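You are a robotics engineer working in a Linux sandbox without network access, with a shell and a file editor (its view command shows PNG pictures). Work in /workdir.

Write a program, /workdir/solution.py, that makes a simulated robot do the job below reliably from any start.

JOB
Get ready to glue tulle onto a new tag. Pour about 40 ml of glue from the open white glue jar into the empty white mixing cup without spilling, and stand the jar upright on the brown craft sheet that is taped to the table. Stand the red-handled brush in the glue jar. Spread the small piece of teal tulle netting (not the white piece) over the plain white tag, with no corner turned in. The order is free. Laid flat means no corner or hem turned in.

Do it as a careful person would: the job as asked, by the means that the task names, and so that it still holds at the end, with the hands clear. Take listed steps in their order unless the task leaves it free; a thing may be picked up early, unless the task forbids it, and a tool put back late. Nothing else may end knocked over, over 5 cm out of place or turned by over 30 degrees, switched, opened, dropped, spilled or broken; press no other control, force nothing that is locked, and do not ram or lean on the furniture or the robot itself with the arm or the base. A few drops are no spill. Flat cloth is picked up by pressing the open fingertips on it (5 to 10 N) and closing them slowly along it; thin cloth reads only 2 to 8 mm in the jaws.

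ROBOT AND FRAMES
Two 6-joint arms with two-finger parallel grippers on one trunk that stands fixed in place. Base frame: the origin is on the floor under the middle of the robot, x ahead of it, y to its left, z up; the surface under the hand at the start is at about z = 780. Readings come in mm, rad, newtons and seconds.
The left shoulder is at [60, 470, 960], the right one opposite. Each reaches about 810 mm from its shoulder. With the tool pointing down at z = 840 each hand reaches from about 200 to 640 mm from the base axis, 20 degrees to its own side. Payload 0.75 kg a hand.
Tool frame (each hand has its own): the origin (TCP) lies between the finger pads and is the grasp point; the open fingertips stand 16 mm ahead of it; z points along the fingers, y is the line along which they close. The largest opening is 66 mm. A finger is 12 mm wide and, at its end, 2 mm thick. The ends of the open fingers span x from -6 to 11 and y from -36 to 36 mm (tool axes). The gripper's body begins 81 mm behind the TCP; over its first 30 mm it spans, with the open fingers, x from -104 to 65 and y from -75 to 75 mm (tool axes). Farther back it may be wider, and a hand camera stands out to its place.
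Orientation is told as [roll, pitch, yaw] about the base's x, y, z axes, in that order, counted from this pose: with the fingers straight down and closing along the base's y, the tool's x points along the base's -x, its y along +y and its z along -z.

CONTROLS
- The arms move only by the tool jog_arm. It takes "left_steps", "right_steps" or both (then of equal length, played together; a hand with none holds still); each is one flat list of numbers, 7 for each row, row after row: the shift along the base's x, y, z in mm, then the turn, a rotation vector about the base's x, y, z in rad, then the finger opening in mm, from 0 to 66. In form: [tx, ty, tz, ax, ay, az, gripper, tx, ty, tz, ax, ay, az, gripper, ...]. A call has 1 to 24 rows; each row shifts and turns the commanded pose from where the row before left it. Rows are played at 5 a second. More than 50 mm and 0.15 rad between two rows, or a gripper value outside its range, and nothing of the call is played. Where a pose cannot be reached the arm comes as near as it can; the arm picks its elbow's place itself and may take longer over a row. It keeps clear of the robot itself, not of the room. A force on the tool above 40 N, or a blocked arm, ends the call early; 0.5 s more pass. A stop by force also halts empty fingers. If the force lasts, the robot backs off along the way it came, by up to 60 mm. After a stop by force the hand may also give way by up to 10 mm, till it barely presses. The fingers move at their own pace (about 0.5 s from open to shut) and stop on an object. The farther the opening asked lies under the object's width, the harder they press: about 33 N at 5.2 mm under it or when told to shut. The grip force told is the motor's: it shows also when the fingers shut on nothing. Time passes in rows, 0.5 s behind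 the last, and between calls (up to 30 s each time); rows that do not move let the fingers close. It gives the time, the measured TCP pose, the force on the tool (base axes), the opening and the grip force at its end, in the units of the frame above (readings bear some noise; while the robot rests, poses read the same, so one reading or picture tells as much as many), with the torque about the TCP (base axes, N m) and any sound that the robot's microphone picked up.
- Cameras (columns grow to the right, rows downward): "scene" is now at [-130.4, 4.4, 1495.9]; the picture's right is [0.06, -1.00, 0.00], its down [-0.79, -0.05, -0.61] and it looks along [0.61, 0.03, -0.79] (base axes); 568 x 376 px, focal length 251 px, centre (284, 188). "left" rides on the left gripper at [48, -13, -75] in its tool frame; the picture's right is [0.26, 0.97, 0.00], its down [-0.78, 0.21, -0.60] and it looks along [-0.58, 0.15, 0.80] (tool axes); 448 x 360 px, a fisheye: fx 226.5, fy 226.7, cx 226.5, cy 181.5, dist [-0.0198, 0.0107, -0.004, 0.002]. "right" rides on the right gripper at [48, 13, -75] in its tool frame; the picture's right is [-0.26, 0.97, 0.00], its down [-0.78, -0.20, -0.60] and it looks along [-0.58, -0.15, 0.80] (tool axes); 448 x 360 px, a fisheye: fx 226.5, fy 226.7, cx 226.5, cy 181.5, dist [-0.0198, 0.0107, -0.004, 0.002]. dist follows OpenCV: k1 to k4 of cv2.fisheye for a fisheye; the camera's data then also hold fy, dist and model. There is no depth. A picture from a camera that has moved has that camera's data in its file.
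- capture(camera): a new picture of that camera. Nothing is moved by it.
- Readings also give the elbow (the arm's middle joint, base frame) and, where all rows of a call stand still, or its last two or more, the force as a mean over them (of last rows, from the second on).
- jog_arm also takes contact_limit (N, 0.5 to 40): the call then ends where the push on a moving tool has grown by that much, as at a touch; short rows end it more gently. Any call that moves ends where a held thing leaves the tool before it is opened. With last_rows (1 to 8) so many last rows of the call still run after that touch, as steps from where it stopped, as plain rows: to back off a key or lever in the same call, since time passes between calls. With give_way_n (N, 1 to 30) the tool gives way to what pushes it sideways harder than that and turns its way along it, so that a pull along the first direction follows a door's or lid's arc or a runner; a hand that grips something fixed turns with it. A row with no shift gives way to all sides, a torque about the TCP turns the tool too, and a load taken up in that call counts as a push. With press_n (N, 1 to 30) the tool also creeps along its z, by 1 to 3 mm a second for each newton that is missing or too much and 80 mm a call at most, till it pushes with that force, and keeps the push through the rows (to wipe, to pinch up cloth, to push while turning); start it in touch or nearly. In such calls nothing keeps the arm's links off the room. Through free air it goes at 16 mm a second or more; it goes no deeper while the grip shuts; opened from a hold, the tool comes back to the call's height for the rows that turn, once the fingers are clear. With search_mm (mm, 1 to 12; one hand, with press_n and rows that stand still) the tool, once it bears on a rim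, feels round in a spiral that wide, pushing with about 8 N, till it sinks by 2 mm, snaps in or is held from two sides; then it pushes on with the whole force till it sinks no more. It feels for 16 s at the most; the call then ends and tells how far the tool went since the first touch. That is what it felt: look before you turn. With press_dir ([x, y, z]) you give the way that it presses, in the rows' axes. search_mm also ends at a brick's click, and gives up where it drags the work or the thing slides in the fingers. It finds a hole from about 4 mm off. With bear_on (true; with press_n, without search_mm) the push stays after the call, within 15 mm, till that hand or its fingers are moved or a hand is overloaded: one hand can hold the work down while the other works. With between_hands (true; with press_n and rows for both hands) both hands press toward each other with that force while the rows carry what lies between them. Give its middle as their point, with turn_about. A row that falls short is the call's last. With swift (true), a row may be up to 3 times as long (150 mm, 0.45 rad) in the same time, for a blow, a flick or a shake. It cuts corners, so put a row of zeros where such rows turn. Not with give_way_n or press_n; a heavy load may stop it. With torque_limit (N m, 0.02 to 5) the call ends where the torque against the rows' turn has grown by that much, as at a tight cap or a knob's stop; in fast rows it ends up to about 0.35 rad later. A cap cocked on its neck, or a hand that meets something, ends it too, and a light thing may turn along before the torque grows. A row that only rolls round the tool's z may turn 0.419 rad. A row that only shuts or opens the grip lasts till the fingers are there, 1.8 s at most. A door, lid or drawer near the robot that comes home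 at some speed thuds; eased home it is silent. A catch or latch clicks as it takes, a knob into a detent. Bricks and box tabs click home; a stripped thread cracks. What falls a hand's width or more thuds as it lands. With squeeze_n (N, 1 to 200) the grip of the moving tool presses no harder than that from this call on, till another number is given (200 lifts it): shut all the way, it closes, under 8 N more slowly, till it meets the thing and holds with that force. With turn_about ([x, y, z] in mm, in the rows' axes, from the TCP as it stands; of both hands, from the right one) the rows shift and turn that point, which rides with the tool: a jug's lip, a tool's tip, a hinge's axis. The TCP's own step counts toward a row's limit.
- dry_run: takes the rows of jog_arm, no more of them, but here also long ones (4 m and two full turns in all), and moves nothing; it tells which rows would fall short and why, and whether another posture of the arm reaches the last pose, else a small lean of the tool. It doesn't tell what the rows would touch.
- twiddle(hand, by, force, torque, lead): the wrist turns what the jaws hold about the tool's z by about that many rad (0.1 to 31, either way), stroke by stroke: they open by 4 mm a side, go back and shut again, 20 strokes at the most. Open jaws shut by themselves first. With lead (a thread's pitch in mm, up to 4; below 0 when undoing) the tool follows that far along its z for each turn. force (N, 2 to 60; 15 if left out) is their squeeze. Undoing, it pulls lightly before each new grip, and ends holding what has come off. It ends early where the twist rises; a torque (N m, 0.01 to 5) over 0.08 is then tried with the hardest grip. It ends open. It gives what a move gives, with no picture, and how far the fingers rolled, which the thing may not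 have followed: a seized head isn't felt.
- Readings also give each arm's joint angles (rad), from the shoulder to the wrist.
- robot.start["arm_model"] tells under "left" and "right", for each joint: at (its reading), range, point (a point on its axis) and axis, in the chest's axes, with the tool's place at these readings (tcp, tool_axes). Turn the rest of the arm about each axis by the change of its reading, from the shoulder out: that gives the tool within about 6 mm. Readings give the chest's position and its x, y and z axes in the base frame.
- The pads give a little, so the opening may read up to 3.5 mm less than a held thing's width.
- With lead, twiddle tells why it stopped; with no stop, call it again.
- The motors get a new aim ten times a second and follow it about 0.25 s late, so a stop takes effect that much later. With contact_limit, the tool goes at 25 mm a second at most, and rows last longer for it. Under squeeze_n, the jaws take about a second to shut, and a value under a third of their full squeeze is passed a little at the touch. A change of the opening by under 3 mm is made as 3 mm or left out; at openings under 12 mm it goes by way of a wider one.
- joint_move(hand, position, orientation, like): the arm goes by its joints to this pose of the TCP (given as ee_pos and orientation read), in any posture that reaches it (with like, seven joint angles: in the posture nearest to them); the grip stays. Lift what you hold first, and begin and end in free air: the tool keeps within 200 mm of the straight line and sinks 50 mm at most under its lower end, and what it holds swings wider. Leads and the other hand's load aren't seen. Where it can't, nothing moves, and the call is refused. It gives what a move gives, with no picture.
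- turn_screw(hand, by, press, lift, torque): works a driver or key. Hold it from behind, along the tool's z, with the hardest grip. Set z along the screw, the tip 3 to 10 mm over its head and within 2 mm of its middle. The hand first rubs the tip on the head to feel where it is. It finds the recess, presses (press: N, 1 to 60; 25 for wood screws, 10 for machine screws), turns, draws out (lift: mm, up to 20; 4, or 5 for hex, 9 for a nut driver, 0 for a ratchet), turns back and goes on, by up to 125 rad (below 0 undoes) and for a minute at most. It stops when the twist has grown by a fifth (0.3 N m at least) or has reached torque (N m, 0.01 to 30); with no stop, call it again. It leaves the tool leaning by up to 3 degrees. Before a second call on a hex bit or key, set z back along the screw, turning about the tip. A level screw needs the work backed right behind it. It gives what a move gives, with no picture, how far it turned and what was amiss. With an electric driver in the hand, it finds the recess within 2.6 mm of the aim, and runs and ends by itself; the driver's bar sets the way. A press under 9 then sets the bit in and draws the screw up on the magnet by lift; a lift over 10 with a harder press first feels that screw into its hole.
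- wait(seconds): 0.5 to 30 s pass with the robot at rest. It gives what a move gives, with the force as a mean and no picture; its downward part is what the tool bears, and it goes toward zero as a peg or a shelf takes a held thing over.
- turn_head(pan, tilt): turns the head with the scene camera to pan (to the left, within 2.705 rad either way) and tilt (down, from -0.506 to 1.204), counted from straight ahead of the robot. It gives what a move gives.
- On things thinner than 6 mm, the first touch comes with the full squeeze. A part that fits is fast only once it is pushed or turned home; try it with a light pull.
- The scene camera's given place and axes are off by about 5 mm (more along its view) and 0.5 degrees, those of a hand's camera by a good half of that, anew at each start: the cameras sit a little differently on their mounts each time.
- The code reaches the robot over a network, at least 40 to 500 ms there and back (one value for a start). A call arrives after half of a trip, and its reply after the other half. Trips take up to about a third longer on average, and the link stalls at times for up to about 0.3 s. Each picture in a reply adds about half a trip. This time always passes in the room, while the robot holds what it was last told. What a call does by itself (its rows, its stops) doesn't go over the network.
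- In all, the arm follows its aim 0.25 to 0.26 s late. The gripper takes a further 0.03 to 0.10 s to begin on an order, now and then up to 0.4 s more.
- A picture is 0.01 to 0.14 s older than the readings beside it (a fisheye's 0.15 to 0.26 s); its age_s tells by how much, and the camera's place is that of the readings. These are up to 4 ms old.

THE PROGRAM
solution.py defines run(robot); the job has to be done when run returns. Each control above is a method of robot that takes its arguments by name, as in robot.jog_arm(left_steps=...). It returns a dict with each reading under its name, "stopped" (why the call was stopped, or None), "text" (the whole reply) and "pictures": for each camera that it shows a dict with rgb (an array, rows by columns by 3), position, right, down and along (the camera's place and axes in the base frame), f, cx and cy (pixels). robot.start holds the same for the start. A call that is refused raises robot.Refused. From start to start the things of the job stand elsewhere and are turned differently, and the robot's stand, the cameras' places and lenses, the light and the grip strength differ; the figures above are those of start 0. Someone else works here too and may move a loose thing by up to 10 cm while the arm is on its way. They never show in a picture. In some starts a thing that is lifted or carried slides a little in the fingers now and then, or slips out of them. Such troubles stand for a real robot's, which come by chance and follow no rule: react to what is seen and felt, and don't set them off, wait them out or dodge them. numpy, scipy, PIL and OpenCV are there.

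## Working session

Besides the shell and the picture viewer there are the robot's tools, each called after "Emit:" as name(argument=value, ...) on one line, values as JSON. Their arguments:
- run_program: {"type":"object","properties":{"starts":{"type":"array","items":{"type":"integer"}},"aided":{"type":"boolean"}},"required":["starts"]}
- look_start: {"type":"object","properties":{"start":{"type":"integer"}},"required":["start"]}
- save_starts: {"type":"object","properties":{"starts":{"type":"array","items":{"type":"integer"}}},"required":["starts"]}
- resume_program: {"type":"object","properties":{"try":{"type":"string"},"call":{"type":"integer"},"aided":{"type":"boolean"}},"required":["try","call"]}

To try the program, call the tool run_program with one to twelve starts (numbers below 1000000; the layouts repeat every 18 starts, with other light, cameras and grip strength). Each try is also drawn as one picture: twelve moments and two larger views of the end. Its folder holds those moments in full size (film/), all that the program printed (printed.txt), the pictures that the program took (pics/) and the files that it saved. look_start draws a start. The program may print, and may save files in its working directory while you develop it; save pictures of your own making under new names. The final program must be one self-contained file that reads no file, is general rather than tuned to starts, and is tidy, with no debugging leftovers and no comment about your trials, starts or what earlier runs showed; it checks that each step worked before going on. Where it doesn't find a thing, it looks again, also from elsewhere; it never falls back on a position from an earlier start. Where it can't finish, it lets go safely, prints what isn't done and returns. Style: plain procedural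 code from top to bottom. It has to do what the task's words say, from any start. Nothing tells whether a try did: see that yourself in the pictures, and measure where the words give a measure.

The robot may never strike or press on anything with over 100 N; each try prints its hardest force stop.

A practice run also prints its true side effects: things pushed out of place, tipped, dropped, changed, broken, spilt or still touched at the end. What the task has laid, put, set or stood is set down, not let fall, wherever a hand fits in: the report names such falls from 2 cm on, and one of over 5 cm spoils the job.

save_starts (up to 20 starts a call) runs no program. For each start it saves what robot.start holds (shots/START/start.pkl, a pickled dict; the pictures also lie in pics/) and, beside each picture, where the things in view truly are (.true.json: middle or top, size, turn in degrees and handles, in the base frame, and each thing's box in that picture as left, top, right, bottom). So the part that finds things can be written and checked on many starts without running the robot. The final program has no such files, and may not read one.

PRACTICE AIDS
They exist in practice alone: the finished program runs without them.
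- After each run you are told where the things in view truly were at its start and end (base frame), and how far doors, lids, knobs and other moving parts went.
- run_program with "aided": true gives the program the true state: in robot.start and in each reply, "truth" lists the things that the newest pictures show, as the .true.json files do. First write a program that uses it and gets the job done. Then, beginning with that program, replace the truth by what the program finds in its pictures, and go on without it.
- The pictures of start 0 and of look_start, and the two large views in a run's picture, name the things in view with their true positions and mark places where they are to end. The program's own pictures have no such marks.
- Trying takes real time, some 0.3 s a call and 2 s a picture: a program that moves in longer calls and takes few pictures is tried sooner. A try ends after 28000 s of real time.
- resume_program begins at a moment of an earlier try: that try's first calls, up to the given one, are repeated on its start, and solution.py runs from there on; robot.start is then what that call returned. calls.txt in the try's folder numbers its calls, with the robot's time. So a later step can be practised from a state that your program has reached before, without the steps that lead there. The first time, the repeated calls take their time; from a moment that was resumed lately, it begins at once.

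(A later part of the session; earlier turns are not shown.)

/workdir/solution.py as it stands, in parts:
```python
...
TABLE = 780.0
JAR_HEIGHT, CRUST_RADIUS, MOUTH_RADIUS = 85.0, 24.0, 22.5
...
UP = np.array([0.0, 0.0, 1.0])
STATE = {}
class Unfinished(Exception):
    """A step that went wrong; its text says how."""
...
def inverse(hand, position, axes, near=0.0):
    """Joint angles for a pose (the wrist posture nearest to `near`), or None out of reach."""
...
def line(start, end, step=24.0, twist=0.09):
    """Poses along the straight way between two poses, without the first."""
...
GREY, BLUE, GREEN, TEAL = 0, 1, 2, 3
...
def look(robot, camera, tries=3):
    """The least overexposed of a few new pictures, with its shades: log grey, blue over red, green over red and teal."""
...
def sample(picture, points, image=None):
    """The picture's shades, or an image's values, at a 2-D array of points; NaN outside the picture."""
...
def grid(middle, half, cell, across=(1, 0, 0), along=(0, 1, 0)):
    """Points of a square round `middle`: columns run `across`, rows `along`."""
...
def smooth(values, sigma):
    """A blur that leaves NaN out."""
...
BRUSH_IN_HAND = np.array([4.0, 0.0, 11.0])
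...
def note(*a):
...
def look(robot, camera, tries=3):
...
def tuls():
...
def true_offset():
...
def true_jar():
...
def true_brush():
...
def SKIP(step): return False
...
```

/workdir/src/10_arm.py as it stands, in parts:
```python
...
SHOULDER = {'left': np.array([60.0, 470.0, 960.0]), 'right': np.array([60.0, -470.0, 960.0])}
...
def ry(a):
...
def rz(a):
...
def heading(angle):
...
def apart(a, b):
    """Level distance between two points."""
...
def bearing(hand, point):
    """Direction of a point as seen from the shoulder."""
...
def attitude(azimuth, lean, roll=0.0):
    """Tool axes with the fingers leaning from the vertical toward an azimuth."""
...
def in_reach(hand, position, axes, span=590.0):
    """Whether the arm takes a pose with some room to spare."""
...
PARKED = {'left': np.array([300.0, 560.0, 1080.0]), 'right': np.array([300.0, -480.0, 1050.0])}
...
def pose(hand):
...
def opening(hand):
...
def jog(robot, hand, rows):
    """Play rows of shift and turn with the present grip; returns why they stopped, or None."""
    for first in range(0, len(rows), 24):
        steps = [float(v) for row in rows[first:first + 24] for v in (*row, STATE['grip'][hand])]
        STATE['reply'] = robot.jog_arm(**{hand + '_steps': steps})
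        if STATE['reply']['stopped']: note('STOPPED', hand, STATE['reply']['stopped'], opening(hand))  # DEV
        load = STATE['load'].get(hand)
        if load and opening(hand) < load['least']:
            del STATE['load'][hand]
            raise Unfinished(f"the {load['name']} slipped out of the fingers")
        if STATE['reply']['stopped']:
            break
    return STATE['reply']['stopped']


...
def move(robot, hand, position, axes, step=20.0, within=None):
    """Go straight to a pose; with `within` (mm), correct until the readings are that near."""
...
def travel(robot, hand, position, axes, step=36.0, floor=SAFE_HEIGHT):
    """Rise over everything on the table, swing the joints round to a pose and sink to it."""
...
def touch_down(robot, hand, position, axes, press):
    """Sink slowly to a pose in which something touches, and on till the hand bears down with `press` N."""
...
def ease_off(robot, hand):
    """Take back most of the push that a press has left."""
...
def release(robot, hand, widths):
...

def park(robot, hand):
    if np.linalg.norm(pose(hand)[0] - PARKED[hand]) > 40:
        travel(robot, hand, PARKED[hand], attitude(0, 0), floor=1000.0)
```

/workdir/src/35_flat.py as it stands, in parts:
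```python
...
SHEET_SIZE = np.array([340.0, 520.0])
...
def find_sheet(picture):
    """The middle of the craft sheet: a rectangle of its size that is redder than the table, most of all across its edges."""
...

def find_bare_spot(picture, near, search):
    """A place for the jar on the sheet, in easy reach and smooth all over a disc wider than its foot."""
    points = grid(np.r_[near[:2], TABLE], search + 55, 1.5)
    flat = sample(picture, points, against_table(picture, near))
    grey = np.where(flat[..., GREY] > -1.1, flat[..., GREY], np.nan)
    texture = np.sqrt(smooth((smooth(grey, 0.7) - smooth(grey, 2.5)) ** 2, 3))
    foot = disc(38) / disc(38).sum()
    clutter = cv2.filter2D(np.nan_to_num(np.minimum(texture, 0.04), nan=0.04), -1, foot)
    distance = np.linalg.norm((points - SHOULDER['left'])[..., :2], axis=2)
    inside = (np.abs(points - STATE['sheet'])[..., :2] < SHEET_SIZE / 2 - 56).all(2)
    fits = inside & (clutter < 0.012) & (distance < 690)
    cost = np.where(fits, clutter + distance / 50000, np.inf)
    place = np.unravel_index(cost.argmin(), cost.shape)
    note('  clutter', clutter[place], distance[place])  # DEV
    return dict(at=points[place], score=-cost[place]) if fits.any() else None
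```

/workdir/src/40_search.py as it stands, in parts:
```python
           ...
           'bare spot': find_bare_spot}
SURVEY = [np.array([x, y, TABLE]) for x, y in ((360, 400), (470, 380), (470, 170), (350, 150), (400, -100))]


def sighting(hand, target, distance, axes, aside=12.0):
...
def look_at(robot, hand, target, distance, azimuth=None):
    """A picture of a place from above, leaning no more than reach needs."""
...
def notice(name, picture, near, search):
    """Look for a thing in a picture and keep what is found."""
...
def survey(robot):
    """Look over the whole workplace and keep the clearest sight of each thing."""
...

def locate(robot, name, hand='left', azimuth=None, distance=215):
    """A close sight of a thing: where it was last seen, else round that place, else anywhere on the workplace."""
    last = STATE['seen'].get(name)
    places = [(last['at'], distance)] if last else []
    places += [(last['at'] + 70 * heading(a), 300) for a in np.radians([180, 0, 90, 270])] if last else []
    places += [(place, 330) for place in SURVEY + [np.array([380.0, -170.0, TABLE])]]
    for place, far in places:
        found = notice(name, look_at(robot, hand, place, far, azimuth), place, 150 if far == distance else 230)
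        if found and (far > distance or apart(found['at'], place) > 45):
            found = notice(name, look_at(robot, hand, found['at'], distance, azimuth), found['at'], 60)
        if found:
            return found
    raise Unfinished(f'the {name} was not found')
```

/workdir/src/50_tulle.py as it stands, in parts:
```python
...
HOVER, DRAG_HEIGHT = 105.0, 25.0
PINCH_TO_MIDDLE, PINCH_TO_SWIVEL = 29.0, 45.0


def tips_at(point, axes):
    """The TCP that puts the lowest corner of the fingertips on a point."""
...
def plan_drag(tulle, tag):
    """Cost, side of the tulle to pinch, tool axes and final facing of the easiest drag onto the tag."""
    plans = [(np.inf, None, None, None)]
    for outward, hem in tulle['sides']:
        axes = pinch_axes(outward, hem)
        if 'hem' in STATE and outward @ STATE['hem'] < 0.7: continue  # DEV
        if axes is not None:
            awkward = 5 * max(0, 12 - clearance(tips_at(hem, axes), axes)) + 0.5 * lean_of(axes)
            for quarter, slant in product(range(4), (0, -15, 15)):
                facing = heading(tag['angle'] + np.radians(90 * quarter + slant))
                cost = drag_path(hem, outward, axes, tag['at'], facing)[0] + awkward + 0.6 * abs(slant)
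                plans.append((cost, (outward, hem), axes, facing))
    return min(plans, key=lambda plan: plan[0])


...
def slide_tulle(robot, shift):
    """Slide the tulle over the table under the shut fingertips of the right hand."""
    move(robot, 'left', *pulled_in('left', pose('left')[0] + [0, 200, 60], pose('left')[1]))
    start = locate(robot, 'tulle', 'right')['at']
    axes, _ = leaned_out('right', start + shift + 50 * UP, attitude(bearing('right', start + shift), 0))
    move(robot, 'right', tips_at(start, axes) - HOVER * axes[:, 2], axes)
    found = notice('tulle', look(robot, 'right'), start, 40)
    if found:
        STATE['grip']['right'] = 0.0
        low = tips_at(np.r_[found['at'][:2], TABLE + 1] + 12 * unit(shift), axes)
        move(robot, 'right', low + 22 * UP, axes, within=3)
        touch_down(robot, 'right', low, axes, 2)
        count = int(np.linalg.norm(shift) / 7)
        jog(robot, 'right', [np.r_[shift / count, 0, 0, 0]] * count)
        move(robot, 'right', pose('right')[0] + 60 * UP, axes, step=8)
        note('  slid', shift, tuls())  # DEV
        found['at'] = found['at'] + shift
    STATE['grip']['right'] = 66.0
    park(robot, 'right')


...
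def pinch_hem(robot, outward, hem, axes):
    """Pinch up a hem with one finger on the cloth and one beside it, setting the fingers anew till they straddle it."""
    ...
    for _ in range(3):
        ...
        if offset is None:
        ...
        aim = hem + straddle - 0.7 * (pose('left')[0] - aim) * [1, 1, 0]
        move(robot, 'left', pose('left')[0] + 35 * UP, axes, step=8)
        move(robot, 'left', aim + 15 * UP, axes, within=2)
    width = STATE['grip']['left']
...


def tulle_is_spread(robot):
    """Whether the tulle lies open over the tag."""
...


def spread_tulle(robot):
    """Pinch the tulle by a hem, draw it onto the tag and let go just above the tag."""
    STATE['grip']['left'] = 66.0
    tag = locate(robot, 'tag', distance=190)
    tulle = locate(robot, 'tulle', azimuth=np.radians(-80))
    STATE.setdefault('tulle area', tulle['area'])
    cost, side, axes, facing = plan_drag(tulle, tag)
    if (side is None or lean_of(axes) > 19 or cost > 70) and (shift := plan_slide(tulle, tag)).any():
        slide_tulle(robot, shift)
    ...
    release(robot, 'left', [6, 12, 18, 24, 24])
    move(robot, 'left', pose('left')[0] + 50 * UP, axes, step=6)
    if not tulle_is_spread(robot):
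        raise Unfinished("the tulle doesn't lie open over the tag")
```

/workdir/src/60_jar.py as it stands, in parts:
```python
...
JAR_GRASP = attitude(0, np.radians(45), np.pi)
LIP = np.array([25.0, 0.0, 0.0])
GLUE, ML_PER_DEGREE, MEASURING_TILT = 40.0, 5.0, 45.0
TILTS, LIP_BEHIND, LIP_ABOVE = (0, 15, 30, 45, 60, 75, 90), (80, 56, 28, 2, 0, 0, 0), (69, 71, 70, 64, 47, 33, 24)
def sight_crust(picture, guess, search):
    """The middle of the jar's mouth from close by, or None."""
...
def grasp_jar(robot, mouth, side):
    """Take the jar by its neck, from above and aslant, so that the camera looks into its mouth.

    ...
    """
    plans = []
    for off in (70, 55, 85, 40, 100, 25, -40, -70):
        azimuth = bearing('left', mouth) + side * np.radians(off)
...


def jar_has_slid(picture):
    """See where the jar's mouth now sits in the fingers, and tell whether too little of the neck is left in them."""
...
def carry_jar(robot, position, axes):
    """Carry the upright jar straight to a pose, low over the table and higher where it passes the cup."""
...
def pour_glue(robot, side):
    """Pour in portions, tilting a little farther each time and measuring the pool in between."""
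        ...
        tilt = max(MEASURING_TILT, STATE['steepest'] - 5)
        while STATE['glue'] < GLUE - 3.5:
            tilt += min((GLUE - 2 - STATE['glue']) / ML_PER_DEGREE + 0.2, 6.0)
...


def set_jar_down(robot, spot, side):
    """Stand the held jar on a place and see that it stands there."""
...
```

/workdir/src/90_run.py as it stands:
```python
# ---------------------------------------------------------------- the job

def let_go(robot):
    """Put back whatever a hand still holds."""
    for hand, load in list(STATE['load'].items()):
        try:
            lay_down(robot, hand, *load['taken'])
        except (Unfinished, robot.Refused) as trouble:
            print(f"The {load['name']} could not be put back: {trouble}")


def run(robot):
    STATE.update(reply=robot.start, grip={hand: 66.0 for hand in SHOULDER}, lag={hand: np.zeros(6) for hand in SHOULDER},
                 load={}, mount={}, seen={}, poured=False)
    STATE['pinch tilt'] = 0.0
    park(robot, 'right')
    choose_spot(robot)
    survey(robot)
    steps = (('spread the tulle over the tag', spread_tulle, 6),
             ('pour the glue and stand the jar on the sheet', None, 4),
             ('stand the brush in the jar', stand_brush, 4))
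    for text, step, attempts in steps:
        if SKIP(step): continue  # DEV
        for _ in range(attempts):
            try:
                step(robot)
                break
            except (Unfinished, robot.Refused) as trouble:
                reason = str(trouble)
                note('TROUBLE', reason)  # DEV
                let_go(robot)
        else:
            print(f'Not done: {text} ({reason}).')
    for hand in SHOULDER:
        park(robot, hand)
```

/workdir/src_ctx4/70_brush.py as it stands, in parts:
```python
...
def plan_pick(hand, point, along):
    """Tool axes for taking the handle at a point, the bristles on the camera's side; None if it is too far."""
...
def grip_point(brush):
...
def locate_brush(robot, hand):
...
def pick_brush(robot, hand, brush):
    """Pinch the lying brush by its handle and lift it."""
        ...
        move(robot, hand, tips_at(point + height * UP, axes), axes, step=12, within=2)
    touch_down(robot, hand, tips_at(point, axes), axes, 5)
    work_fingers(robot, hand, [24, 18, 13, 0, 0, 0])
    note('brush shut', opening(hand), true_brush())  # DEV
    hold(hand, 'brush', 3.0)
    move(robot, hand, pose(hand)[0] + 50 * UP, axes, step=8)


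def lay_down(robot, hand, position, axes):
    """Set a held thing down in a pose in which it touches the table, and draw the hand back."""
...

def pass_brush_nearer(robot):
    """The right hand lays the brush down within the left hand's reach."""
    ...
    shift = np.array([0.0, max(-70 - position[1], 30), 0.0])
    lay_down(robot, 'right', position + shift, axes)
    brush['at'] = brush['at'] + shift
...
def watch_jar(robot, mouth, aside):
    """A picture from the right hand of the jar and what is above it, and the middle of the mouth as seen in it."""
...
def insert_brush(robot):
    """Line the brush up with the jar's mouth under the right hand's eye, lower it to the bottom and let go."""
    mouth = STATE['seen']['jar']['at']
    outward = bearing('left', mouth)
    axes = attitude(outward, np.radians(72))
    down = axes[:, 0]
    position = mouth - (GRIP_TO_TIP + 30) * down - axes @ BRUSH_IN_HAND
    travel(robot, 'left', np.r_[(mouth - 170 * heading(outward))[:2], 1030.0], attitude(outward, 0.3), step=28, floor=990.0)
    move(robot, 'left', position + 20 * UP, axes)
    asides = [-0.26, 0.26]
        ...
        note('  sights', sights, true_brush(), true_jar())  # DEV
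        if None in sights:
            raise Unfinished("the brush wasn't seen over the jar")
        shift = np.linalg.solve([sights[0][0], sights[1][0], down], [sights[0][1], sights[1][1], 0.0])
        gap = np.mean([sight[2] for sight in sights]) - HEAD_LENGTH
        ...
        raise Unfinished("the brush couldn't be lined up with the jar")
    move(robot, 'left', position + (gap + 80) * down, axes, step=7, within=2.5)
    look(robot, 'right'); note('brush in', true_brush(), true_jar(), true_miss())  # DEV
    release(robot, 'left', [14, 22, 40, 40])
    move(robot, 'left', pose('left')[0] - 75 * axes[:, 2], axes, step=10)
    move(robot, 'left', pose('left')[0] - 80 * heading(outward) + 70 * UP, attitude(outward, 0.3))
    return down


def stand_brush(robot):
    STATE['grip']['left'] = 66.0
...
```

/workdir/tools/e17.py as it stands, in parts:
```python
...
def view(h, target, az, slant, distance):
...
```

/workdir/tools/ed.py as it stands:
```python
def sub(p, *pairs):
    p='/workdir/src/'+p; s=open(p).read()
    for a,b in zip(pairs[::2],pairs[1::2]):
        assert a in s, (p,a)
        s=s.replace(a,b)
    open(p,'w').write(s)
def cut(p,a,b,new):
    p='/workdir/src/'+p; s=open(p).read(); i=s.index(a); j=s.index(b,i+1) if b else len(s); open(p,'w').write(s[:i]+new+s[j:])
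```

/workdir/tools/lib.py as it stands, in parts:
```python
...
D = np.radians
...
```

```bash
cd /workdir
cat > /tmp/ed1.py <<'E'
exec(open('/workdir/tools/ed.py').read())
# ---- arm
sub('10_arm.py', """            del STATE['load'][hand]
            raise Unfinished(f"the {load['name']} slipped out of the fingers")""",
"""            del STATE['load'][hand]
            STATE['seen'][load['name']]['at'][:2] = pose(hand)[0][:2]
            raise Unfinished(f"the {load['name']} slipped out of the fingers")""")
sub('10_arm.py', """def park(robot, hand):
    if np.linalg.norm(pose(hand)[0] - PARKED[hand]) > 40:
""", """def rise(robot, hand, height=60.0):
    move(robot, hand, pose(hand)[0] + height * UP, pose(hand)[1], step=8)


def park(robot, hand):
    if np.linalg.norm(pose(hand)[0] - PARKED[hand]) > 40:
        STATE['grip'][hand] = 66.0
""")
# ---- sheet
sub('35_flat.py', """def find_bare_spot(picture, near, search):""", """def on_sheet(points, margin):
    return (np.abs(points - STATE['sheet'])[..., :2] < SHEET_SIZE / 2 - margin).all(-1)


def find_bare_spot(picture, near, search):""",
"""    inside = (np.abs(points - STATE['sheet'])[..., :2] < SHEET_SIZE / 2 - 56).all(2)
    fits = inside & (clutter < 0.012) & (distance < 690)""", """    fits = on_sheet(points, 56) & (clutter < 0.012) & (distance < 690)""")
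# ---- search
sub('40_search.py', """(400, -100))]
""", """(400, -100))]
SWEEP = [np.array([x, y, TABLE]) for x, y in product((330, 490), (480, 330, 180, 30, -120))]
""")
cut('40_search.py', 'def locate(', None, '''def locate(robot, name, hand='left', azimuth=None, distance=215):
    """A close sight of a thing: where it was last seen, else round that place, else anywhere on the workplace."""
    last = STATE['seen'][name]['at'] if name in STATE['seen'] else SURVEY[0]
    places = [(last, distance)] + [(last + 70 * heading(a), 300) for a in np.radians([180, 0, 90, 270])]
    places += [(place, 260) for place in sorted(SWEEP, key=lambda place: apart(place, last))]
    for place, far in places:
        found = notice(name, look_at(robot, hand, place, far, azimuth), place, 150 if far == distance else 190)
        if found and (far > distance or apart(found['at'], place) > 45):
            found = notice(name, look_at(robot, hand, found['at'], distance, azimuth), found['at'], 60)
        if found:
            return found
    raise Unfinished(f'the {name} was not found')


def locate_sheet(robot):
    """Find the craft sheet with the head's camera, both arms out of its view."""
    for hand in SHOULDER:
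        park(robot, hand)
    for pan, tilt in product((0.1, 0.3, -0.1), (0.8, 0.65)):
        STATE['reply'] = robot.turn_head(pan=pan, tilt=tilt)
        middle = find_sheet(look(robot, 'scene'))
        if middle is not None:
            STATE['sheet'] = middle
            STATE['seen']['bare spot'] = dict(at=middle - 150 * heading(bearing('left', middle)))
            return
    raise Unfinished('the craft sheet was not found')
''')
# ---- tulle
sub('50_tulle.py', """        if 'hem' in STATE and outward @ STATE['hem'] < 0.7: continue  # DEV
""", "", """        move(robot, 'right', pose('right')[0] + 60 * UP, axes, step=8)
""", """        rise(robot, 'right')
""", """    STATE['grip']['right'] = 66.0
    park(robot, 'right')
""", """    park(robot, 'right')
""", """        move(robot, 'left', pose('left')[0] + 35 * UP, axes, step=8)
""", """        rise(robot, 'left', 35)
""", "PINCH_TO_MIDDLE, PINCH_TO_SWIVEL = 29.0, 45.0\n", "PINCH_TO_MIDDLE, PINCH_TO_SWIVEL = 29.0, 45.0\nTULLE_AREA = 5200.0\n")
cut('50_tulle.py', 'def tulle_is_spread', 'def spread_tulle', '''def lies_over(tulle, tag):
    along, across = rz(-tag['angle'])[:2] @ (tulle['at'] - tag['at'])
    note('OVER', along, across, tulle['area'] / TULLE_AREA, tuls(), true_offset())  # DEV
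    return abs(along) < 28 and abs(across) < 15


def check_tulle(robot):
    """See that the tulle lies open over the tag; glare may hide part of it from one side, so look from up to three."""
    STATE['grip']['left'] = 66.0
    tag, placed = STATE['seen']['tag'], False
    for azimuth in (None, np.radians(110), np.radians(40)):
        picture = look_at(robot, 'left', tag['at'], 165, azimuth)
        tag = notice('tag', picture, tag['at'], 40) or tag
        tulle = notice('tulle', picture, tag['at'], 40)
        if tulle and lies_over(tulle, tag):
            placed = True
            if tulle['area'] > 0.8 * TULLE_AREA:
                return
    if not placed:
        raise Unfinished("the tulle doesn't lie over the tag")
    print("Not done: the tulle lies on the tag, but it isn't fully open.")


''')
sub('50_tulle.py', """    STATE.setdefault('tulle area', tulle['area'])
""", """    if lies_over(tulle, tag):
        return check_tulle(robot)
""", """    move(robot, 'left', pose('left')[0] + 50 * UP, axes, step=6)
    if not tulle_is_spread(robot):
        raise Unfinished("the tulle doesn't lie open over the tag")
""", """    move(robot, 'left', pose('left')[0] + 50 * UP, axes, step=6)
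    STATE['seen']['tulle']['at'] = tag['at'].copy()
    return check_tulle(robot)
""")
# ---- jar
sub('60_jar.py', "(70, 55, 85, 40, 100, 25, -40, -70)", "(70, 55, 85, 40, 100, 25, 10, -40, -70)",
"GLUE, ML_PER_DEGREE, MEASURING_TILT = 40.0, 5.0, 45.0", "GLUE, ENOUGH_GLUE, ML_PER_DEGREE, MEASURING_TILT = 40.0, 36.5, 5.0, 45.0",
"while STATE['glue'] < GLUE - 3.5:", "while STATE['glue'] < ENOUGH_GLUE:")
cut('60_jar.py', 'def set_jar_down', None, '''def set_jar_down(robot, spot, axes):
    """Stand the held jar on a place and see that it stands there."""
    mouth = np.r_[spot[:2], TABLE + JAR_HEIGHT]
    carry_jar(robot, mouth + 30 * UP - axes @ STATE['mouth'], axes)
    jar_has_slid(look(robot, 'left', 1))
    touch_down(robot, 'left', mouth + 4 * UP - axes @ STATE['mouth'], axes, 4)
    note('jar down', true_jar())  # DEV
    ease_off(robot, 'left')
    release(robot, 'left', [57, 62, 66, 66])
    mouth = pose('left')[0] + axes @ STATE['mouth']
    rise(robot, 'left')
    found = sight_crust(look(robot, 'left'), mouth, 20)
    STATE['seen']['jar'] = dict(at=mouth if found is None else found, standing=found is not None)
    note('JAR', true_jar())  # DEV
    if found is None:
        raise Unfinished("the jar doesn't stand where it was set down")


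def pour_and_set_down(robot):
    """Take the jar, pour what the cup still lacks and stand the jar on the craft sheet."""
    if 'sheet' not in STATE:
        locate_sheet(robot)
    STATE['grip']['left'] = 66.0
    if STATE['glue'] >= ENOUGH_GLUE and on_sheet(locate(robot, 'jar')['at'], 40):
        return
    spot = locate(robot, 'bare spot', distance=280)['at']
    rim = locate(robot, 'cup')['at']
    mouth = np.r_[locate(robot, 'jar')['at'][:2], TABLE + JAR_HEIGHT]
    side = 1 if bearing('left', mouth) < bearing('left', rim) else -1
    grasp_jar(robot, mouth, side)
    if STATE['glue'] < ENOUGH_GLUE:
        pour_glue(robot, side)
        print(f"The cup holds about {STATE['glue']:.0f} ml of glue.")
    choices = [rz(bearing('left', spot) + side * off) @ ry(-0.04) @ JAR_GRASP for off in np.radians([50, 40, 30, 20, 10])]
    above = np.r_[spot[:2], TABLE + JAR_HEIGHT + 70]
    set_jar_down(robot, spot, next((axes for axes in choices if in_reach('left', above, axes, 585)), choices[-1]))


''')
# ---- brush
sub('70_brush.py', """    touch_down(robot, hand, tips_at(point, axes), axes, 5)
""", """    touch_down(robot, hand, tips_at(point, axes), axes, 2)
    ease_off(robot, hand)
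""", """    move(robot, hand, pose(hand)[0] + 50 * UP, axes, step=8)
""", """    rise(robot, hand, 50)
""")
cut('70_brush.py', 'def lay_down', 'def pass_brush', '''def lay_brush_down(robot, hand, position, axes):
    """Set the held brush down in a pose in which it touches the table, and draw the hand back."""
    travel(robot, hand, position + 22 * UP, axes, step=20, floor=990.0)
    touch_down(robot, hand, position, axes, 2)
    ease_off(robot, hand)
    release(robot, hand, [14, 26, 26])
    rise(robot, hand)


''')
sub('70_brush.py', "    lay_down(robot, 'right', position + shift, axes)", "    lay_brush_down(robot, 'right', position + shift, axes)",
"""    STATE['grip']['right'] = 66.0
    park(robot, 'right')""", """    park(robot, 'right')""",
"""    outward = bearing('left', mouth)
    axes = attitude(outward, np.radians(72))""", """    azimuth = bearing('left', mouth) - np.radians(30)
    axes = attitude(azimuth, np.radians(72))""",
"""    travel(robot, 'left', np.r_[(mouth - 170 * heading(outward))[:2], 1030.0], attitude(outward, 0.3), step=28, floor=990.0)
""", """    waiting = np.r_[(mouth - 130 * heading(bearing('left', mouth)))[:2], 1030.0], attitude(azimuth, 0.4)
    travel(robot, 'left', *waiting, step=28, floor=990.0)
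""", """        if None in sights:
""", """        if None in sights:
            STATE['seen']['jar']['standing'] = False
""", """    move(robot, 'left', position + (gap + 80) * down, axes, step=7, within=2.5)
""", """    position = position + (gap + 80) * down
    move(robot, 'left', position, axes, step=7, within=2.5)
    if np.linalg.norm(pose('left')[0] - position) > 12:
        move(robot, 'left', position - (gap + 80) * down, axes, step=10)
        raise Unfinished("the brush didn't go into the jar")
""", """    move(robot, 'left', pose('left')[0] - 80 * heading(outward) + 70 * UP, attitude(outward, 0.3))
    return down
""", """    rise(robot, 'left', 50)
    move(robot, 'left', *waiting)
""")
cut('70_brush.py', 'def stand_brush', None, '''def brush_is_in_jar(robot):
    """Whether the handle, pink with glue by now, crosses the jar's mouth in one of a few views."""
    for aside in (0.0, 0.26, -0.26):
        picture, mouth = watch_jar(robot, STATE['seen']['jar']['at'], aside)
        if mouth is not None:
            points = grid(mouth, 30, 1.0)
            green = smooth(sample(picture, points)[..., GREEN], 2)[np.linalg.norm(points - mouth, axis=2) < 25]
            note('BRUSH', np.nanmedian(green) - np.nanpercentile(green, 8), true_brush(), true_jar())  # DEV
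            if np.nanmedian(green) - np.nanpercentile(green, 8) > 0.04:
                return True
    return False


def stand_brush(robot):
    STATE['grip']['left'] = 66.0
    if not STATE['seen'].get('jar', {}).get('standing'):
        jar = locate(robot, 'jar')
        jar.update(at=np.r_[jar['at'][:2], TABLE + JAR_HEIGHT], standing=True)
    brush = locate_brush(robot, 'left')
    if plan_pick('left', grip_point(brush), brush['along']) is None:
        pass_brush_nearer(robot)
        brush = locate_brush(robot, 'left')
    pick_brush(robot, 'left', brush)
    insert_brush(robot)
    if not brush_is_in_jar(robot):
        raise Unfinished("the brush doesn't stand in the jar")


''')
open('/workdir/src/90_run.py','w').write('''# ---------------------------------------------------------------- the job

def let_go(robot):
    """Put back whatever the hands still hold and draw them clear of the things."""
    for hand in ('right', 'left'):
        load = STATE['load'].get(hand)
        if load and load['name'] == 'jar':
            set_jar_down(robot, STATE['seen']['jar']['at'], load['taken'][1])
        elif load and load['name'] == 'brush':
            lay_brush_down(robot, hand, *load['taken'])
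        elif pose(hand)[0][2] < 900:
            release(robot, hand, [min(opening(hand) + 12, 66)] * 3)
            rise(robot, hand)
        if hand == 'right':
            park(robot, hand)


def look_round(robot):
    locate_sheet(robot)
    survey(robot)


def clear_hands(robot):
    let_go(robot)
    park(robot, 'left')


def run(robot):
    STATE.update(reply=robot.start, grip=dict(left=66.0, right=66.0), lag=dict(left=np.zeros(6), right=np.zeros(6)),
                 load={}, mount={}, seen={}, glue=0.0, steepest=0.0)
    steps = (('find the craft sheet', locate_sheet, 1),
             ('look over the table', survey, 2),
             ('spread the tulle over the tag', spread_tulle, 7),
             ('pour the glue and stand the jar on the sheet', pour_and_set_down, 8),
             ('stand the brush in the jar', stand_brush, 5),
             ('take the hands away', clear_hands, 3))
    for text, step, attempts in steps:
        if SKIP(step): continue  # DEV
        for _ in range(attempts):
            try:
                let_go(robot)
                step(robot)
                break
            except (Unfinished, robot.Refused) as trouble:
                reason = trouble
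                note('TROUBLE', str(reason))  # DEV
        else:
            print(f'Not done: {text} ({reason}).')
''')
sub('90_run.py', '''def look_round(robot):
    locate_sheet(robot)
    survey(robot)


def clear_hands(robot):
    let_go(robot)
    park(robot, 'left')
''', '''def clear_hands(robot):
    park(robot, 'left')
''')
E
python3 /tmp/ed1.py && ./build.sh && python3 -m pyflakes solution.py 2>&1 | head; grep -n "def let_go" -A18 solution.py
```

```text
python3.13: No module named pyflakes
1330:def let_go(robot):
1331-    """Put back whatever the hands still hold and draw them clear of the things."""
1332-    for hand in ('right', 'left'):
1333-        load = STATE['load'].get(hand)
1334-        if load and load['name'] == 'jar':
1335-            set_jar_down(robot, STATE['seen']['jar']['at'], load['taken'][1])
1336-        elif load and load['name'] == 'brush':
1337-            lay_brush_down(robot, hand, *load['taken'])
1338-        elif pose(hand)[0][2] < 900:
1339-            release(robot, hand, [min(opening(hand) + 12, 66)] * 3)
1340-            rise(robot, hand)
1341-        if hand == 'right':
1342-            park(robot, hand)
1343-
1344-
1345-def clear_hands(robot):
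1346-    park(robot, 'left')
1347-
1348-
```

```bash
cd /workdir; cat > /tmp/ed2.py <<'E'
exec(open('/workdir/tools/ed.py').read())
sub('90_run.py', """    steps = (('find the craft sheet', locate_sheet, 1),
             ('look over the table', survey, 2),""", """    steps = (('look over the table', survey, 2),""")
sub('50_tulle.py', '''def spread_tulle(robot):
    """Pinch the tulle by a hem, draw it onto the tag and let go just above the tag."""
    STATE['grip']['left'] = 66.0
    tag = locate(robot, 'tag', distance=190)
    tulle = locate(robot, 'tulle', azimuth=np.radians(-80))
    if lies_over(tulle, tag):
        return check_tulle(robot)
''', '''def drag_tulle(robot, tulle, tag):
    """Pinch the tulle by a hem, draw it onto the tag and let go just above the tag."""
''', '''    STATE['seen']['tulle']['at'] = tag['at'].copy()
    return check_tulle(robot)
''', '''    STATE['seen']['tulle']['at'] = tag['at'].copy()


def spread_tulle(robot):
    STATE['grip']['left'] = 66.0
    tag = locate(robot, 'tag', distance=190)
    tulle = locate(robot, 'tulle', azimuth=np.radians(-80))
    if not lies_over(tulle, tag):
        drag_tulle(robot, tulle, tag)
    check_tulle(robot)
''')
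E
python3 /tmp/ed2.py && ./build.sh && cat > tools/undefined.py <<'E'
import ast, builtins, sys, re
src=open('/workdir/solution.py').read(); t=ast.parse(src)
defs=set(dir(builtins))
for n in ast.walk(t):
    if isinstance(n,(ast.FunctionDef,ast.ClassDef)): defs.add(n.name)
    elif isinstance(n,ast.Name) and isinstance(n.ctx,ast.Store): defs.add(n.id)
    elif isinstance(n,ast.arg): defs.add(n.arg)
    elif isinstance(n,ast.alias): defs.add((n.asname or n.name).split('.')[0])
    elif isinstance(n,ast.ExceptHandler) and n.name: defs.add(n.name)
used={n.id for n in ast.walk(t) if isinstance(n,ast.Name) and isinstance(n.ctx,ast.Load)}
print('undefined',used-defs)
top={n.name for n in t.body if isinstance(n,(ast.FunctionDef,ast.ClassDef))}|{m.id for n in t.body if isinstance(n,ast.Assign) for m in ast.walk(n) if isinstance(m,ast.Name) and isinstance(m.ctx,ast.Store)}
print('unused',top-used)
print('long lines',[i+1 for i,l in enumerate(src.split('\n')) if len(l)>120].__len__())
E
python3 tools/undefined.py; cat > /tmp/a.py <<'E'
exec(open('/workdir/tools/lib.py').read())
np.set_printoptions(precision=2)
for dist,b in ((500,-0.6),(600,-0.5),(690,-0.45),(690,-0.7),(450,-0.1)):
    mouth=np.r_[SHOULDER['left'][:2],865]+dist*heading(b)
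    az=b-D(30); axes=attitude(az,D(72))
    w=np.r_[(mouth - 130 * heading(b))[:2], 1030.0], attitude(az, 0.4)
    print(dist, in_reach('left',*w), inverse('left',*w))
    q=inverse('left',*w); p0=mouth-178*axes[:,0]-axes@BRUSH_IN_HAND; m=[]
    for p in line(w,(p0,axes)):
        q=inverse('left',*p,near=q); m.append(q[4])
    print('   ',np.array(m))
    for d in (178,100,50):
        p=mouth-d*axes[:,0]-axes@BRUSH_IN_HAND; q=inverse('left',p,axes,near=q); print('   ',q,in_reach('left',p,axes))
E
python3 /tmp/a.py
```

```text
undefined set()
unused set()
long lines 25
500 True [-0.47 -0.17  1.91 -0.27  1.09  0.74]
    [1.01 0.94 0.87 0.8  0.74 0.69 0.66 0.65 0.65 0.68]
    [-0.41  0.19  1.86 -1.67  0.68  1.96] True
    [-0.37  0.29  2.02 -1.92  0.77  2.32] True
    [-0.34  0.38  2.09 -2.03  0.85  2.52] True
600 True [-0.4   0.16  1.52 -0.25  1.14  0.69]
    [1.07 0.99 0.92 0.85 0.79 0.73 0.69 0.66 0.64 0.64]
    [-0.35  0.49  1.39 -1.46  0.64  1.68] True
    [-0.32  0.54  1.58 -1.75  0.68  2.06] True
    [-0.29  0.6   1.66 -1.9   0.73  2.27] True
690 True [-0.37  0.49  1.02 -0.23  1.3   0.63]
    [1.23 1.15 1.08 1.01 0.94 0.88 0.82 0.77 0.74 0.71]
    [-0.32  0.88  0.69 -1.08  0.71  1.19] True
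    [-0.3   0.84  1.02 -1.43  0.65  1.64] True
    [-0.28  0.86  1.15 -1.62  0.66  1.89] True
690 True [-0.62  0.49  1.02 -0.23  1.3   0.63]
    [1.23 1.15 1.08 1.01 0.94 0.88 0.82 0.77 0.74 0.71]
    [-0.57  0.88  0.69 -1.08  0.71  1.19] True
    [-0.55  0.84  1.02 -1.43  0.65  1.64] True
    [-0.53  0.86  1.15 -1.62  0.66  1.89] True
450 True [ 0.05 -0.33  2.07 -0.28  1.1   0.76]
    [1.03 0.95 0.88 0.81 0.75 0.71 0.68 0.67 0.68 0.71]
    [ 0.12  0.05  2.06 -1.71  0.71  2.03] True
    [ 0.17  0.17  2.21 -1.95  0.82  2.4 ] True
    [ 0.21  0.28  2.28 -2.05  0.91  2.6 ] True
```

Emit:
run_program(starts=[36,37,38,39,40,41,42,47,48,53], aided=true)

```text
start 36: the program ran to its end; ended at 361 s after 218 calls; force stops 0; side effects: none; picture: runs/025_start36/film.png
truly, at the start (base frame, mm): glue jar middle [492.0, 261.0, 822.0], turned 80.0 degrees; mixing cup middle [362.0, 340.0, 805.0], turned 40.0 degrees; craft sheet top [740.0, 120.0, 780.0], turned -90.0 degrees; glue brush middle [338.0, -5.0, 785.0], turned -90.0 degrees; tulle piece middle [490.0, -1.0, 783.0], its own corners [[450.0, 30.0, 780.0], [461.0, -42.0, 781.0], [530.0, -34.0, 781.0], [518.0, 41.0, 782.0]], 99% lying open; white chipboard tag top [370.0, 116.0, 781.0], turned -138.0 degrees; white chipboard tag middle [370.0, 116.0, 781.0], turned -138.0 degrees; heat tool middle [647.0, -429.0, 805.0], turned -65.0 degrees; sponge middle [765.0, -430.0, 796.0]
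truly, at the end (base frame, mm): glue jar middle [647.0, 234.0, 823.0], turned 63.0 degrees; mixing cup middle [362.0, 340.0, 805.0], turned 40.0 degrees; craft sheet top [740.0, 120.0, 780.0], turned -90.0 degrees; glue brush middle [660.0, 221.0, 865.0], turned 30.0 degrees; tulle piece middle [373.0, 109.0, 784.0], its own corners [[322.0, 110.0, 784.0], [372.0, 59.0, 782.0], [425.0, 104.0, 783.0], [371.0, 159.0, 787.0]], 99% lying open; white chipboard tag top [370.0, 116.0, 781.0], turned -137.0 degrees; heat tool middle [647.0, -429.0, 805.0], turned -65.0 degrees
truly, parts that move: heat tool switch slides from 0 (shut) to 10 (open) mm: 0 at the start, 0 to 0 on the way, 0 at the end
The cup holds about 37 ml of glue.

start 37: the program ran to its end; ended at 261 s after 161 calls; force stops 0; side effects: none; picture: runs/025_start37/film.png
truly, at the start (base frame, mm): glue jar middle [459.0, 446.0, 822.0], turned -43.0 degrees; mixing cup middle [308.0, 271.0, 805.0], turned -146.0 degrees; craft sheet top [690.0, 70.0, 780.0], turned -90.0 degrees; glue brush middle [288.0, -55.0, 785.0], turned -90.0 degrees; tulle piece middle [440.0, -51.0, 783.0], its own corners [[400.0, -20.0, 780.0], [411.0, -92.0, 781.0], [480.0, -84.0, 781.0], [468.0, -9.0, 782.0]], 99% lying open; white chipboard tag top [448.0, 129.0, 781.0], turned -145.0 degrees; heat tool switch middle [602.0, -490.0, 834.0], slid to 0.0 (shut 0.0, open 10.0); heat tool middle [597.0, -479.0, 805.0], turned -65.0 degrees; sponge middle [715.0, -480.0, 796.0]; paper towel middle [639.0, -199.0, 782.0], its own corners [[611.0, -116.0, 782.0], [561.0, -238.0, 781.0], [668.0, -282.0, 780.0], [718.0, -160.0, 781.0]], 100% lying open; white chipboard tag middle [448.0, 129.0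, 781.0], turned -145.0 degrees
truly, at the end (base frame, mm): glue jar middle [580.0, 192.0, 823.0], turned -50.0 degrees; mixing cup middle [308.0, 271.0, 805.0], turned -146.0 degrees; craft sheet top [690.0, 70.0, 780.0], turned -90.0 degrees; glue brush middle [589.0, 175.0, 866.0], turned -3.0 degrees; tulle piece middle [445.0, 134.0, 785.0], its own corners [[397.0, 152.0, 782.0], [429.0, 87.0, 782.0], [493.0, 115.0, 783.0], [454.0, 181.0, 792.0]], 98% lying open; white chipboard tag top [448.0, 129.0, 781.0], turned -145.0 degrees; heat tool middle [597.0, -479.0, 805.0], turned -65.0 degrees; grey chipboard tag middle [600.0, 630.0, 781.0], turned -88.0 degrees; brown chipboard tag middle [600.0, 430.0, 781.0], turned -87.0 degrees
truly, parts that move: heat tool switch slides from 0 (shut) to 10 (open) mm: 0 at the start, 0 to 0 on the way, 0 at the end
The cup holds about 40 ml of glue.

start 38: the program ran to its end; ended at 292 s after 172 calls; force stops 0; side effects: none; picture: runs/025_start38/film.png
truly, at the start (base frame, mm): glue jar middle [502.0, 291.0, 822.0], turned -167.0 degrees; mixing cup middle [491.0, 174.0, 805.0], turned 109.0 degrees; craft sheet top [740.0, 70.0, 780.0], turned -90.0 degrees; glue brush middle [338.0, -55.0, 785.0], turned -90.0 degrees; tulle piece middle [490.0, -51.0, 783.0], its own corners [[450.0, -20.0, 780.0], [461.0, -92.0, 781.0], [530.0, -84.0, 781.0], [518.0, -9.0, 782.0]], 99% lying open; white chipboard tag top [451.0, 74.0, 781.0], turned -76.0 degrees; white chipboard tag middle [451.0, 74.0, 781.0], turned -76.0 degrees
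truly, at the end (base frame, mm): glue jar middle [618.0, 170.0, 823.0], turned -150.0 degrees; mixing cup middle [491.0, 174.0, 805.0], turned 109.0 degrees; craft sheet top [740.0, 70.0, 780.0], turned -90.0 degrees; glue brush middle [626.0, 153.0, 865.0], turned 29.0 degrees; tulle piece middle [452.0, 68.0, 785.0], its own corners [[411.0, 96.0, 789.0], [429.0, 25.0, 780.0], [496.0, 41.0, 783.0], [471.0, 114.0, 784.0]], 96% lying open; white chipboard tag top [451.0, 74.0, 781.0], turned -76.0 degrees; heat tool middle [647.0, -479.0, 805.0], turned -65.0 degrees
truly, parts that move: heat tool switch slides from 0 (shut) to 10 (open) mm: 0 at the start, 0 to 0 on the way, 0 at the end
The cup holds about 43 ml of glue.

start 39: the program ran to its end; ended at 359 s after 200 calls; force stops 0; side effects: none; picture: runs/025_start39/film.png
truly, at the start (base frame, mm): glue jar middle [483.0, 422.0, 822.0], turned -56.0 degrees; mixing cup middle [300.0, 343.0, 805.0], turned -153.0 degrees; craft sheet top [690.0, -30.0, 780.0], turned -90.0 degrees; glue brush middle [288.0, -155.0, 785.0], turned -90.0 degrees; tulle piece middle [440.0, -151.0, 783.0], its own corners [[400.0, -120.0, 780.0], [411.0, -192.0, 781.0], [480.0, -184.0, 781.0], [468.0, -109.0, 782.0]], 99% lying open; white chipboard tag top [353.0, 182.0, 781.0], turned 12.0 degrees; white chipboard tag middle [353.0, 182.0, 781.0], turned 12.0 degrees; brown chipboard tag middle [600.0, 330.0, 781.0], turned -87.0 degrees; grey chipboard tag middle [600.0, 530.0, 781.0], turned -88.0 degrees
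truly, at the end (base frame, mm): glue jar middle [577.0, 73.0, 823.0], turned -69.0 degrees; mixing cup middle [300.0, 343.0, 805.0], turned -153.0 degrees; craft sheet top [690.0, -30.0, 780.0], turned -90.0 degrees; glue brush middle [288.0, -155.0, 785.0], turned -90.0 degrees; tulle piece middle [357.0, 183.0, 784.0], its own corners [[314.0, 210.0, 783.0], [330.0, 141.0, 782.0], [398.0, 153.0, 783.0], [382.0, 228.0, 785.0]], 100% lying open; white chipboard tag top [353.0, 182.0, 781.0], turned 12.0 degrees; heat tool middle [597.0, -579.0, 805.0], turned -65.0 degrees; grey chipboard tag middle [600.0, 530.0, 781.0], turned -88.0 degrees
truly, parts that move: embosser lever turns from -28 (shut) to 0 (open) degrees: -28 at the start, -28 to -28 on the way, -28 at the end; heat tool switch slides from 0 (shut) to 10 (open) mm: 0 at the start, 0 to 0 on the way, 0 at the end
The cup holds about 40 ml of glue.
Not done: stand the brush in the jar (the fingers missed the brush).

start 40: the program ran to its end; ended at 443 s after 250 calls; force stops 0; side effects: none; picture: runs/025_start40/film.png
truly, at the start (base frame, mm): glue jar middle [504.0, 298.0, 822.0], turned 94.0 degrees; mixing cup middle [361.0, 402.0, 805.0], turned -118.0 degrees; craft sheet top [740.0, 70.0, 780.0], turned -90.0 degrees; glue brush middle [338.0, -55.0, 785.0], turned -90.0 degrees; tulle piece middle [490.0, -51.0, 783.0], its own corners [[450.0, -20.0, 780.0], [461.0, -92.0, 781.0], [530.0, -84.0, 781.0], [518.0, -9.0, 782.0]], 99% lying open; white chipboard tag top [472.0, 180.0, 781.0], turned 93.0 degrees; white chipboard tag middle [472.0, 180.0, 781.0], turned 93.0 degrees
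truly, at the end (base frame, mm): glue jar middle [669.0, 177.0, 823.0], turned 66.0 degrees; mixing cup middle [361.0, 402.0, 805.0], turned -118.0 degrees; craft sheet top [740.0, 70.0, 780.0], turned -90.0 degrees; glue brush middle [679.0, 160.0, 867.0], turned 116.0 degrees; tulle piece middle [475.0, 173.0, 784.0], its own corners [[437.0, 206.0, 783.0], [445.0, 132.0, 780.0], [514.0, 142.0, 783.0], [506.0, 213.0, 785.0]], 96% lying open; white chipboard tag top [472.0, 180.0, 781.0], turned 93.0 degrees; heat tool middle [647.0, -479.0, 805.0], turned -65.0 degrees
truly, parts that move: heat tool switch slides from 0 (shut) to 10 (open) mm: 0 at the start, 0 to 0 on the way, 0 at the end
The cup holds about 39 ml of glue.

start 41: the program ran to its end; ended at 346 s after 178 calls; force stops 0; side effects: none; picture: runs/025_start41/film.png
truly, at the start (base frame, mm): glue jar middle [394.0, 213.0, 822.0], turned -102.0 degrees; mixing cup middle [351.0, 367.0, 805.0], turned 166.0 degrees; craft sheet top [740.0, 120.0, 780.0], turned -90.0 degrees; glue brush middle [338.0, -5.0, 785.0], turned -90.0 degrees; tulle piece middle [490.0, -1.0, 783.0], its own corners [[450.0, 30.0, 780.0], [461.0, -42.0, 781.0], [530.0, -34.0, 781.0], [518.0, 41.0, 782.0]], 99% lying open; white chipboard tag top [345.0, 95.0, 781.0], turned 15.0 degrees; heat tool middle [647.0, -429.0, 805.0], turned -65.0 degrees; white chipboard tag middle [345.0, 95.0, 781.0], turned 15.0 degrees; sponge middle [765.0, -430.0, 796.0]
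truly, at the end (base frame, mm): glue jar middle [645.0, 227.0, 823.0], turned -107.0 degrees; mixing cup middle [351.0, 367.0, 805.0], turned 166.0 degrees; craft sheet top [740.0, 120.0, 780.0], turned -90.0 degrees; glue brush middle [656.0, 212.0, 865.0], turned 58.0 degrees; tulle piece middle [343.0, 94.0, 784.0], its own corners [[306.0, 60.0, 782.0], [378.0, 57.0, 782.0], [383.0, 127.0, 784.0], [307.0, 129.0, 786.0]], 97% lying open; white chipboard tag top [345.0, 95.0, 781.0], turned 15.0 degrees; heat tool middle [647.0, -429.0, 805.0], turned -65.0 degrees
truly, parts that move: heat tool switch slides from 0 (shut) to 10 (open) mm: 0 at the start, 0 to 0 on the way, 0 at the end
The cup holds about 38 ml of glue.

start 42: the program ran to its end; ended at 241 s after 132 calls; force stops 0; side effects: none; picture: runs/025_start42/film.png
truly, at the start (base frame, mm): glue jar middle [405.0, 181.0, 822.0], turned -79.0 degrees; mixing cup middle [359.0, 297.0, 805.0], turned 107.0 degrees; craft sheet top [690.0, 70.0, 780.0], turned -90.0 degrees; glue brush middle [288.0, -55.0, 785.0], turned -90.0 degrees; tulle piece middle [440.0, -51.0, 783.0], its own corners [[400.0, -20.0, 780.0], [411.0, -92.0, 781.0], [480.0, -84.0, 781.0], [468.0, -9.0, 782.0]], 99% lying open; white chipboard tag top [377.0, 74.0, 781.0], turned -86.0 degrees; white chipboard tag middle [377.0, 74.0, 781.0], turned -86.0 degrees
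truly, at the end (base frame, mm): glue jar middle [591.0, 170.0, 823.0], turned -87.0 degrees; mixing cup middle [359.0, 297.0, 805.0], turned 107.0 degrees; craft sheet top [690.0, 70.0, 780.0], turned -90.0 degrees; glue brush middle [603.0, 155.0, 865.0], turned 37.0 degrees; tulle piece middle [380.0, 79.0, 784.0], its own corners [[332.0, 97.0, 784.0], [364.0, 31.0, 781.0], [428.0, 59.0, 783.0], [391.0, 125.0, 792.0]], 99% lying open; white chipboard tag top [377.0, 74.0, 781.0], turned -86.0 degrees; heat tool middle [597.0, -479.0, 805.0], turned -65.0 degrees; grey chipboard tag middle [600.0, 630.0, 781.0], turned -88.0 degrees; brown chipboard tag middle [600.0, 430.0, 781.0], turned -87.0 degrees
The cup holds about 40 ml of glue.

start 47: the program ran to its end; ended at 500 s after 252 calls; force stops 0; side effects: none; picture: runs/025_start47/film.png
truly, at the start (base frame, mm): glue jar middle [423.0, 470.0, 822.0], turned 128.0 degrees; mixing cup middle [271.0, 485.0, 805.0], turned -111.0 degrees; craft sheet top [690.0, -30.0, 780.0], turned -90.0 degrees; glue brush middle [288.0, -155.0, 785.0], turned -90.0 degrees; tulle piece middle [440.0, -151.0, 783.0], its own corners [[400.0, -120.0, 780.0], [411.0, -192.0, 781.0], [480.0, -184.0, 781.0], [468.0, -109.0, 782.0]], 99% lying open; white chipboard tag top [352.0, 313.0, 781.0], turned 139.0 degrees; heat tool switch middle [602.0, -590.0, 834.0], slid to 0.0 (shut 0.0, open 10.0); heat tool middle [597.0, -579.0, 805.0], turned -65.0 degrees; white chipboard tag middle [352.0, 313.0, 781.0], turned 139.0 degrees; paper towel middle [639.0, -299.0, 782.0], its own corners [[611.0, -216.0, 782.0], [561.0, -338.0, 781.0], [668.0, -382.0, 780.0], [718.0, -260.0, 781.0]], 100%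 lying open; sponge middle [715.0, -580.0, 796.0]; grey chipboard tag middle [600.0, 530.0, 781.0], turned -88.0 degrees
truly, at the end (base frame, mm): glue jar middle [576.0, 72.0, 823.0], turned 71.0 degrees; mixing cup middle [271.0, 485.0, 805.0], turned -111.0 degrees; craft sheet top [690.0, -30.0, 780.0], turned -90.0 degrees; glue brush middle [580.0, 54.0, 865.0], turned 17.0 degrees; tulle piece middle [357.0, 308.0, 784.0], its own corners [[343.0, 357.0, 783.0], [310.0, 292.0, 782.0], [370.0, 258.0, 782.0], [405.0, 326.0, 785.0]], 100% lying open; white chipboard tag top [352.0, 313.0, 781.0], turned 139.0 degrees; white chipboard tag middle [352.0, 313.0, 781.0], turned 139.0 degrees; heat tool middle [597.0, -579.0, 805.0], turned -65.0 degrees; grey chipboard tag middle [600.0, 530.0, 781.0], turned -88.0 degrees
truly, parts that move: heat tool switch slides from 0 (shut) to 10 (open) mm: 0 at the start, 0 to 0 on the way, 0 at the end; embosser lever turns from -28 (shut) to 0 (open) degrees: -28 at the start, -28 to -28 on the way, -28 at the end
The cup holds about 43 ml of glue.

start 48: the program ran to its end; ended at 473 s after 239 calls; force stops 0; side effects: none; picture: runs/025_start48/film.png
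truly, at the start (base frame, mm): glue jar middle [388.0, 258.0, 822.0], turned 92.0 degrees; mixing cup middle [357.0, 429.0, 805.0], turned 167.0 degrees; craft sheet top [690.0, -30.0, 780.0], turned -90.0 degrees; glue brush middle [288.0, -155.0, 785.0], turned -90.0 degrees; tulle piece middle [440.0, -151.0, 783.0], its own corners [[400.0, -120.0, 780.0], [411.0, -192.0, 781.0], [480.0, -184.0, 781.0], [468.0, -109.0, 782.0]], 99% lying open; white chipboard tag top [353.0, 127.0, 781.0], turned -144.0 degrees; white chipboard tag middle [353.0, 127.0, 781.0], turned -144.0 degrees
truly, at the end (base frame, mm): glue jar middle [581.0, 68.0, 823.0], turned 64.0 degrees; mixing cup middle [357.0, 429.0, 805.0], turned 167.0 degrees; craft sheet top [690.0, -30.0, 780.0], turned -90.0 degrees; glue brush middle [286.0, -180.0, 785.0], turned -100.0 degrees; tulle piece middle [352.0, 124.0, 784.0], its own corners [[306.0, 145.0, 784.0], [332.0, 78.0, 782.0], [398.0, 100.0, 783.0], [370.0, 171.0, 785.0]], 99% lying open; white chipboard tag top [353.0, 127.0, 781.0], turned -144.0 degrees; heat tool middle [597.0, -579.0, 805.0], turned -65.0 degrees; grey chipboard tag middle [600.0, 530.0, 781.0], turned -88.0 degrees
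truly, parts that move: embosser lever turns from -28 (shut) to 0 (open) degrees: -28 at the start, -28 to -28 on the way, -28 at the end
The cup holds about 41 ml of glue.
Not done: stand the brush in the jar (the fingers missed the brush).

start 53: the program ran to its end; ended at 311 s after 152 calls; force stops 0; side effects: none; picture: runs/025_start53/film.png
truly, at the start (base frame, mm): glue jar middle [511.0, 201.0, 822.0], turned -153.0 degrees; mixing cup middle [330.0, 199.0, 805.0], turned 33.0 degrees; craft sheet top [740.0, 70.0, 780.0], turned -90.0 degrees; glue brush middle [338.0, -55.0, 785.0], turned -90.0 degrees; tulle piece middle [490.0, -51.0, 783.0], its own corners [[450.0, -20.0, 780.0], [461.0, -92.0, 781.0], [530.0, -84.0, 781.0], [518.0, -9.0, 782.0]], 99% lying open; white chipboard tag top [488.0, 69.0, 781.0], turned -179.0 degrees; white chipboard tag middle [488.0, 69.0, 781.0], turned -179.0 degrees
truly, at the end (base frame, mm): glue jar middle [634.0, 197.0, 823.0], turned -132.0 degrees; mixing cup middle [330.0, 199.0, 805.0], turned 33.0 degrees; craft sheet top [740.0, 70.0, 780.0], turned -90.0 degrees; glue brush middle [643.0, 181.0, 866.0], turned 21.0 degrees; tulle piece middle [473.0, 79.0, 785.0], its own corners [[437.0, 115.0, 783.0], [440.0, 42.0, 782.0], [510.0, 42.0, 783.0], [501.0, 119.0, 792.0]], 99% lying open; white chipboard tag top [488.0, 69.0, 781.0], turned -179.0 degrees; heat tool middle [647.0, -479.0, 805.0], turned -65.0 degrees
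truly, parts that move: heat tool switch slides from 0 (shut) to 10 (open) mm: 0 at the start, 0 to 0 on the way, 0 at the end
The cup holds about 41 ml of glue.
```

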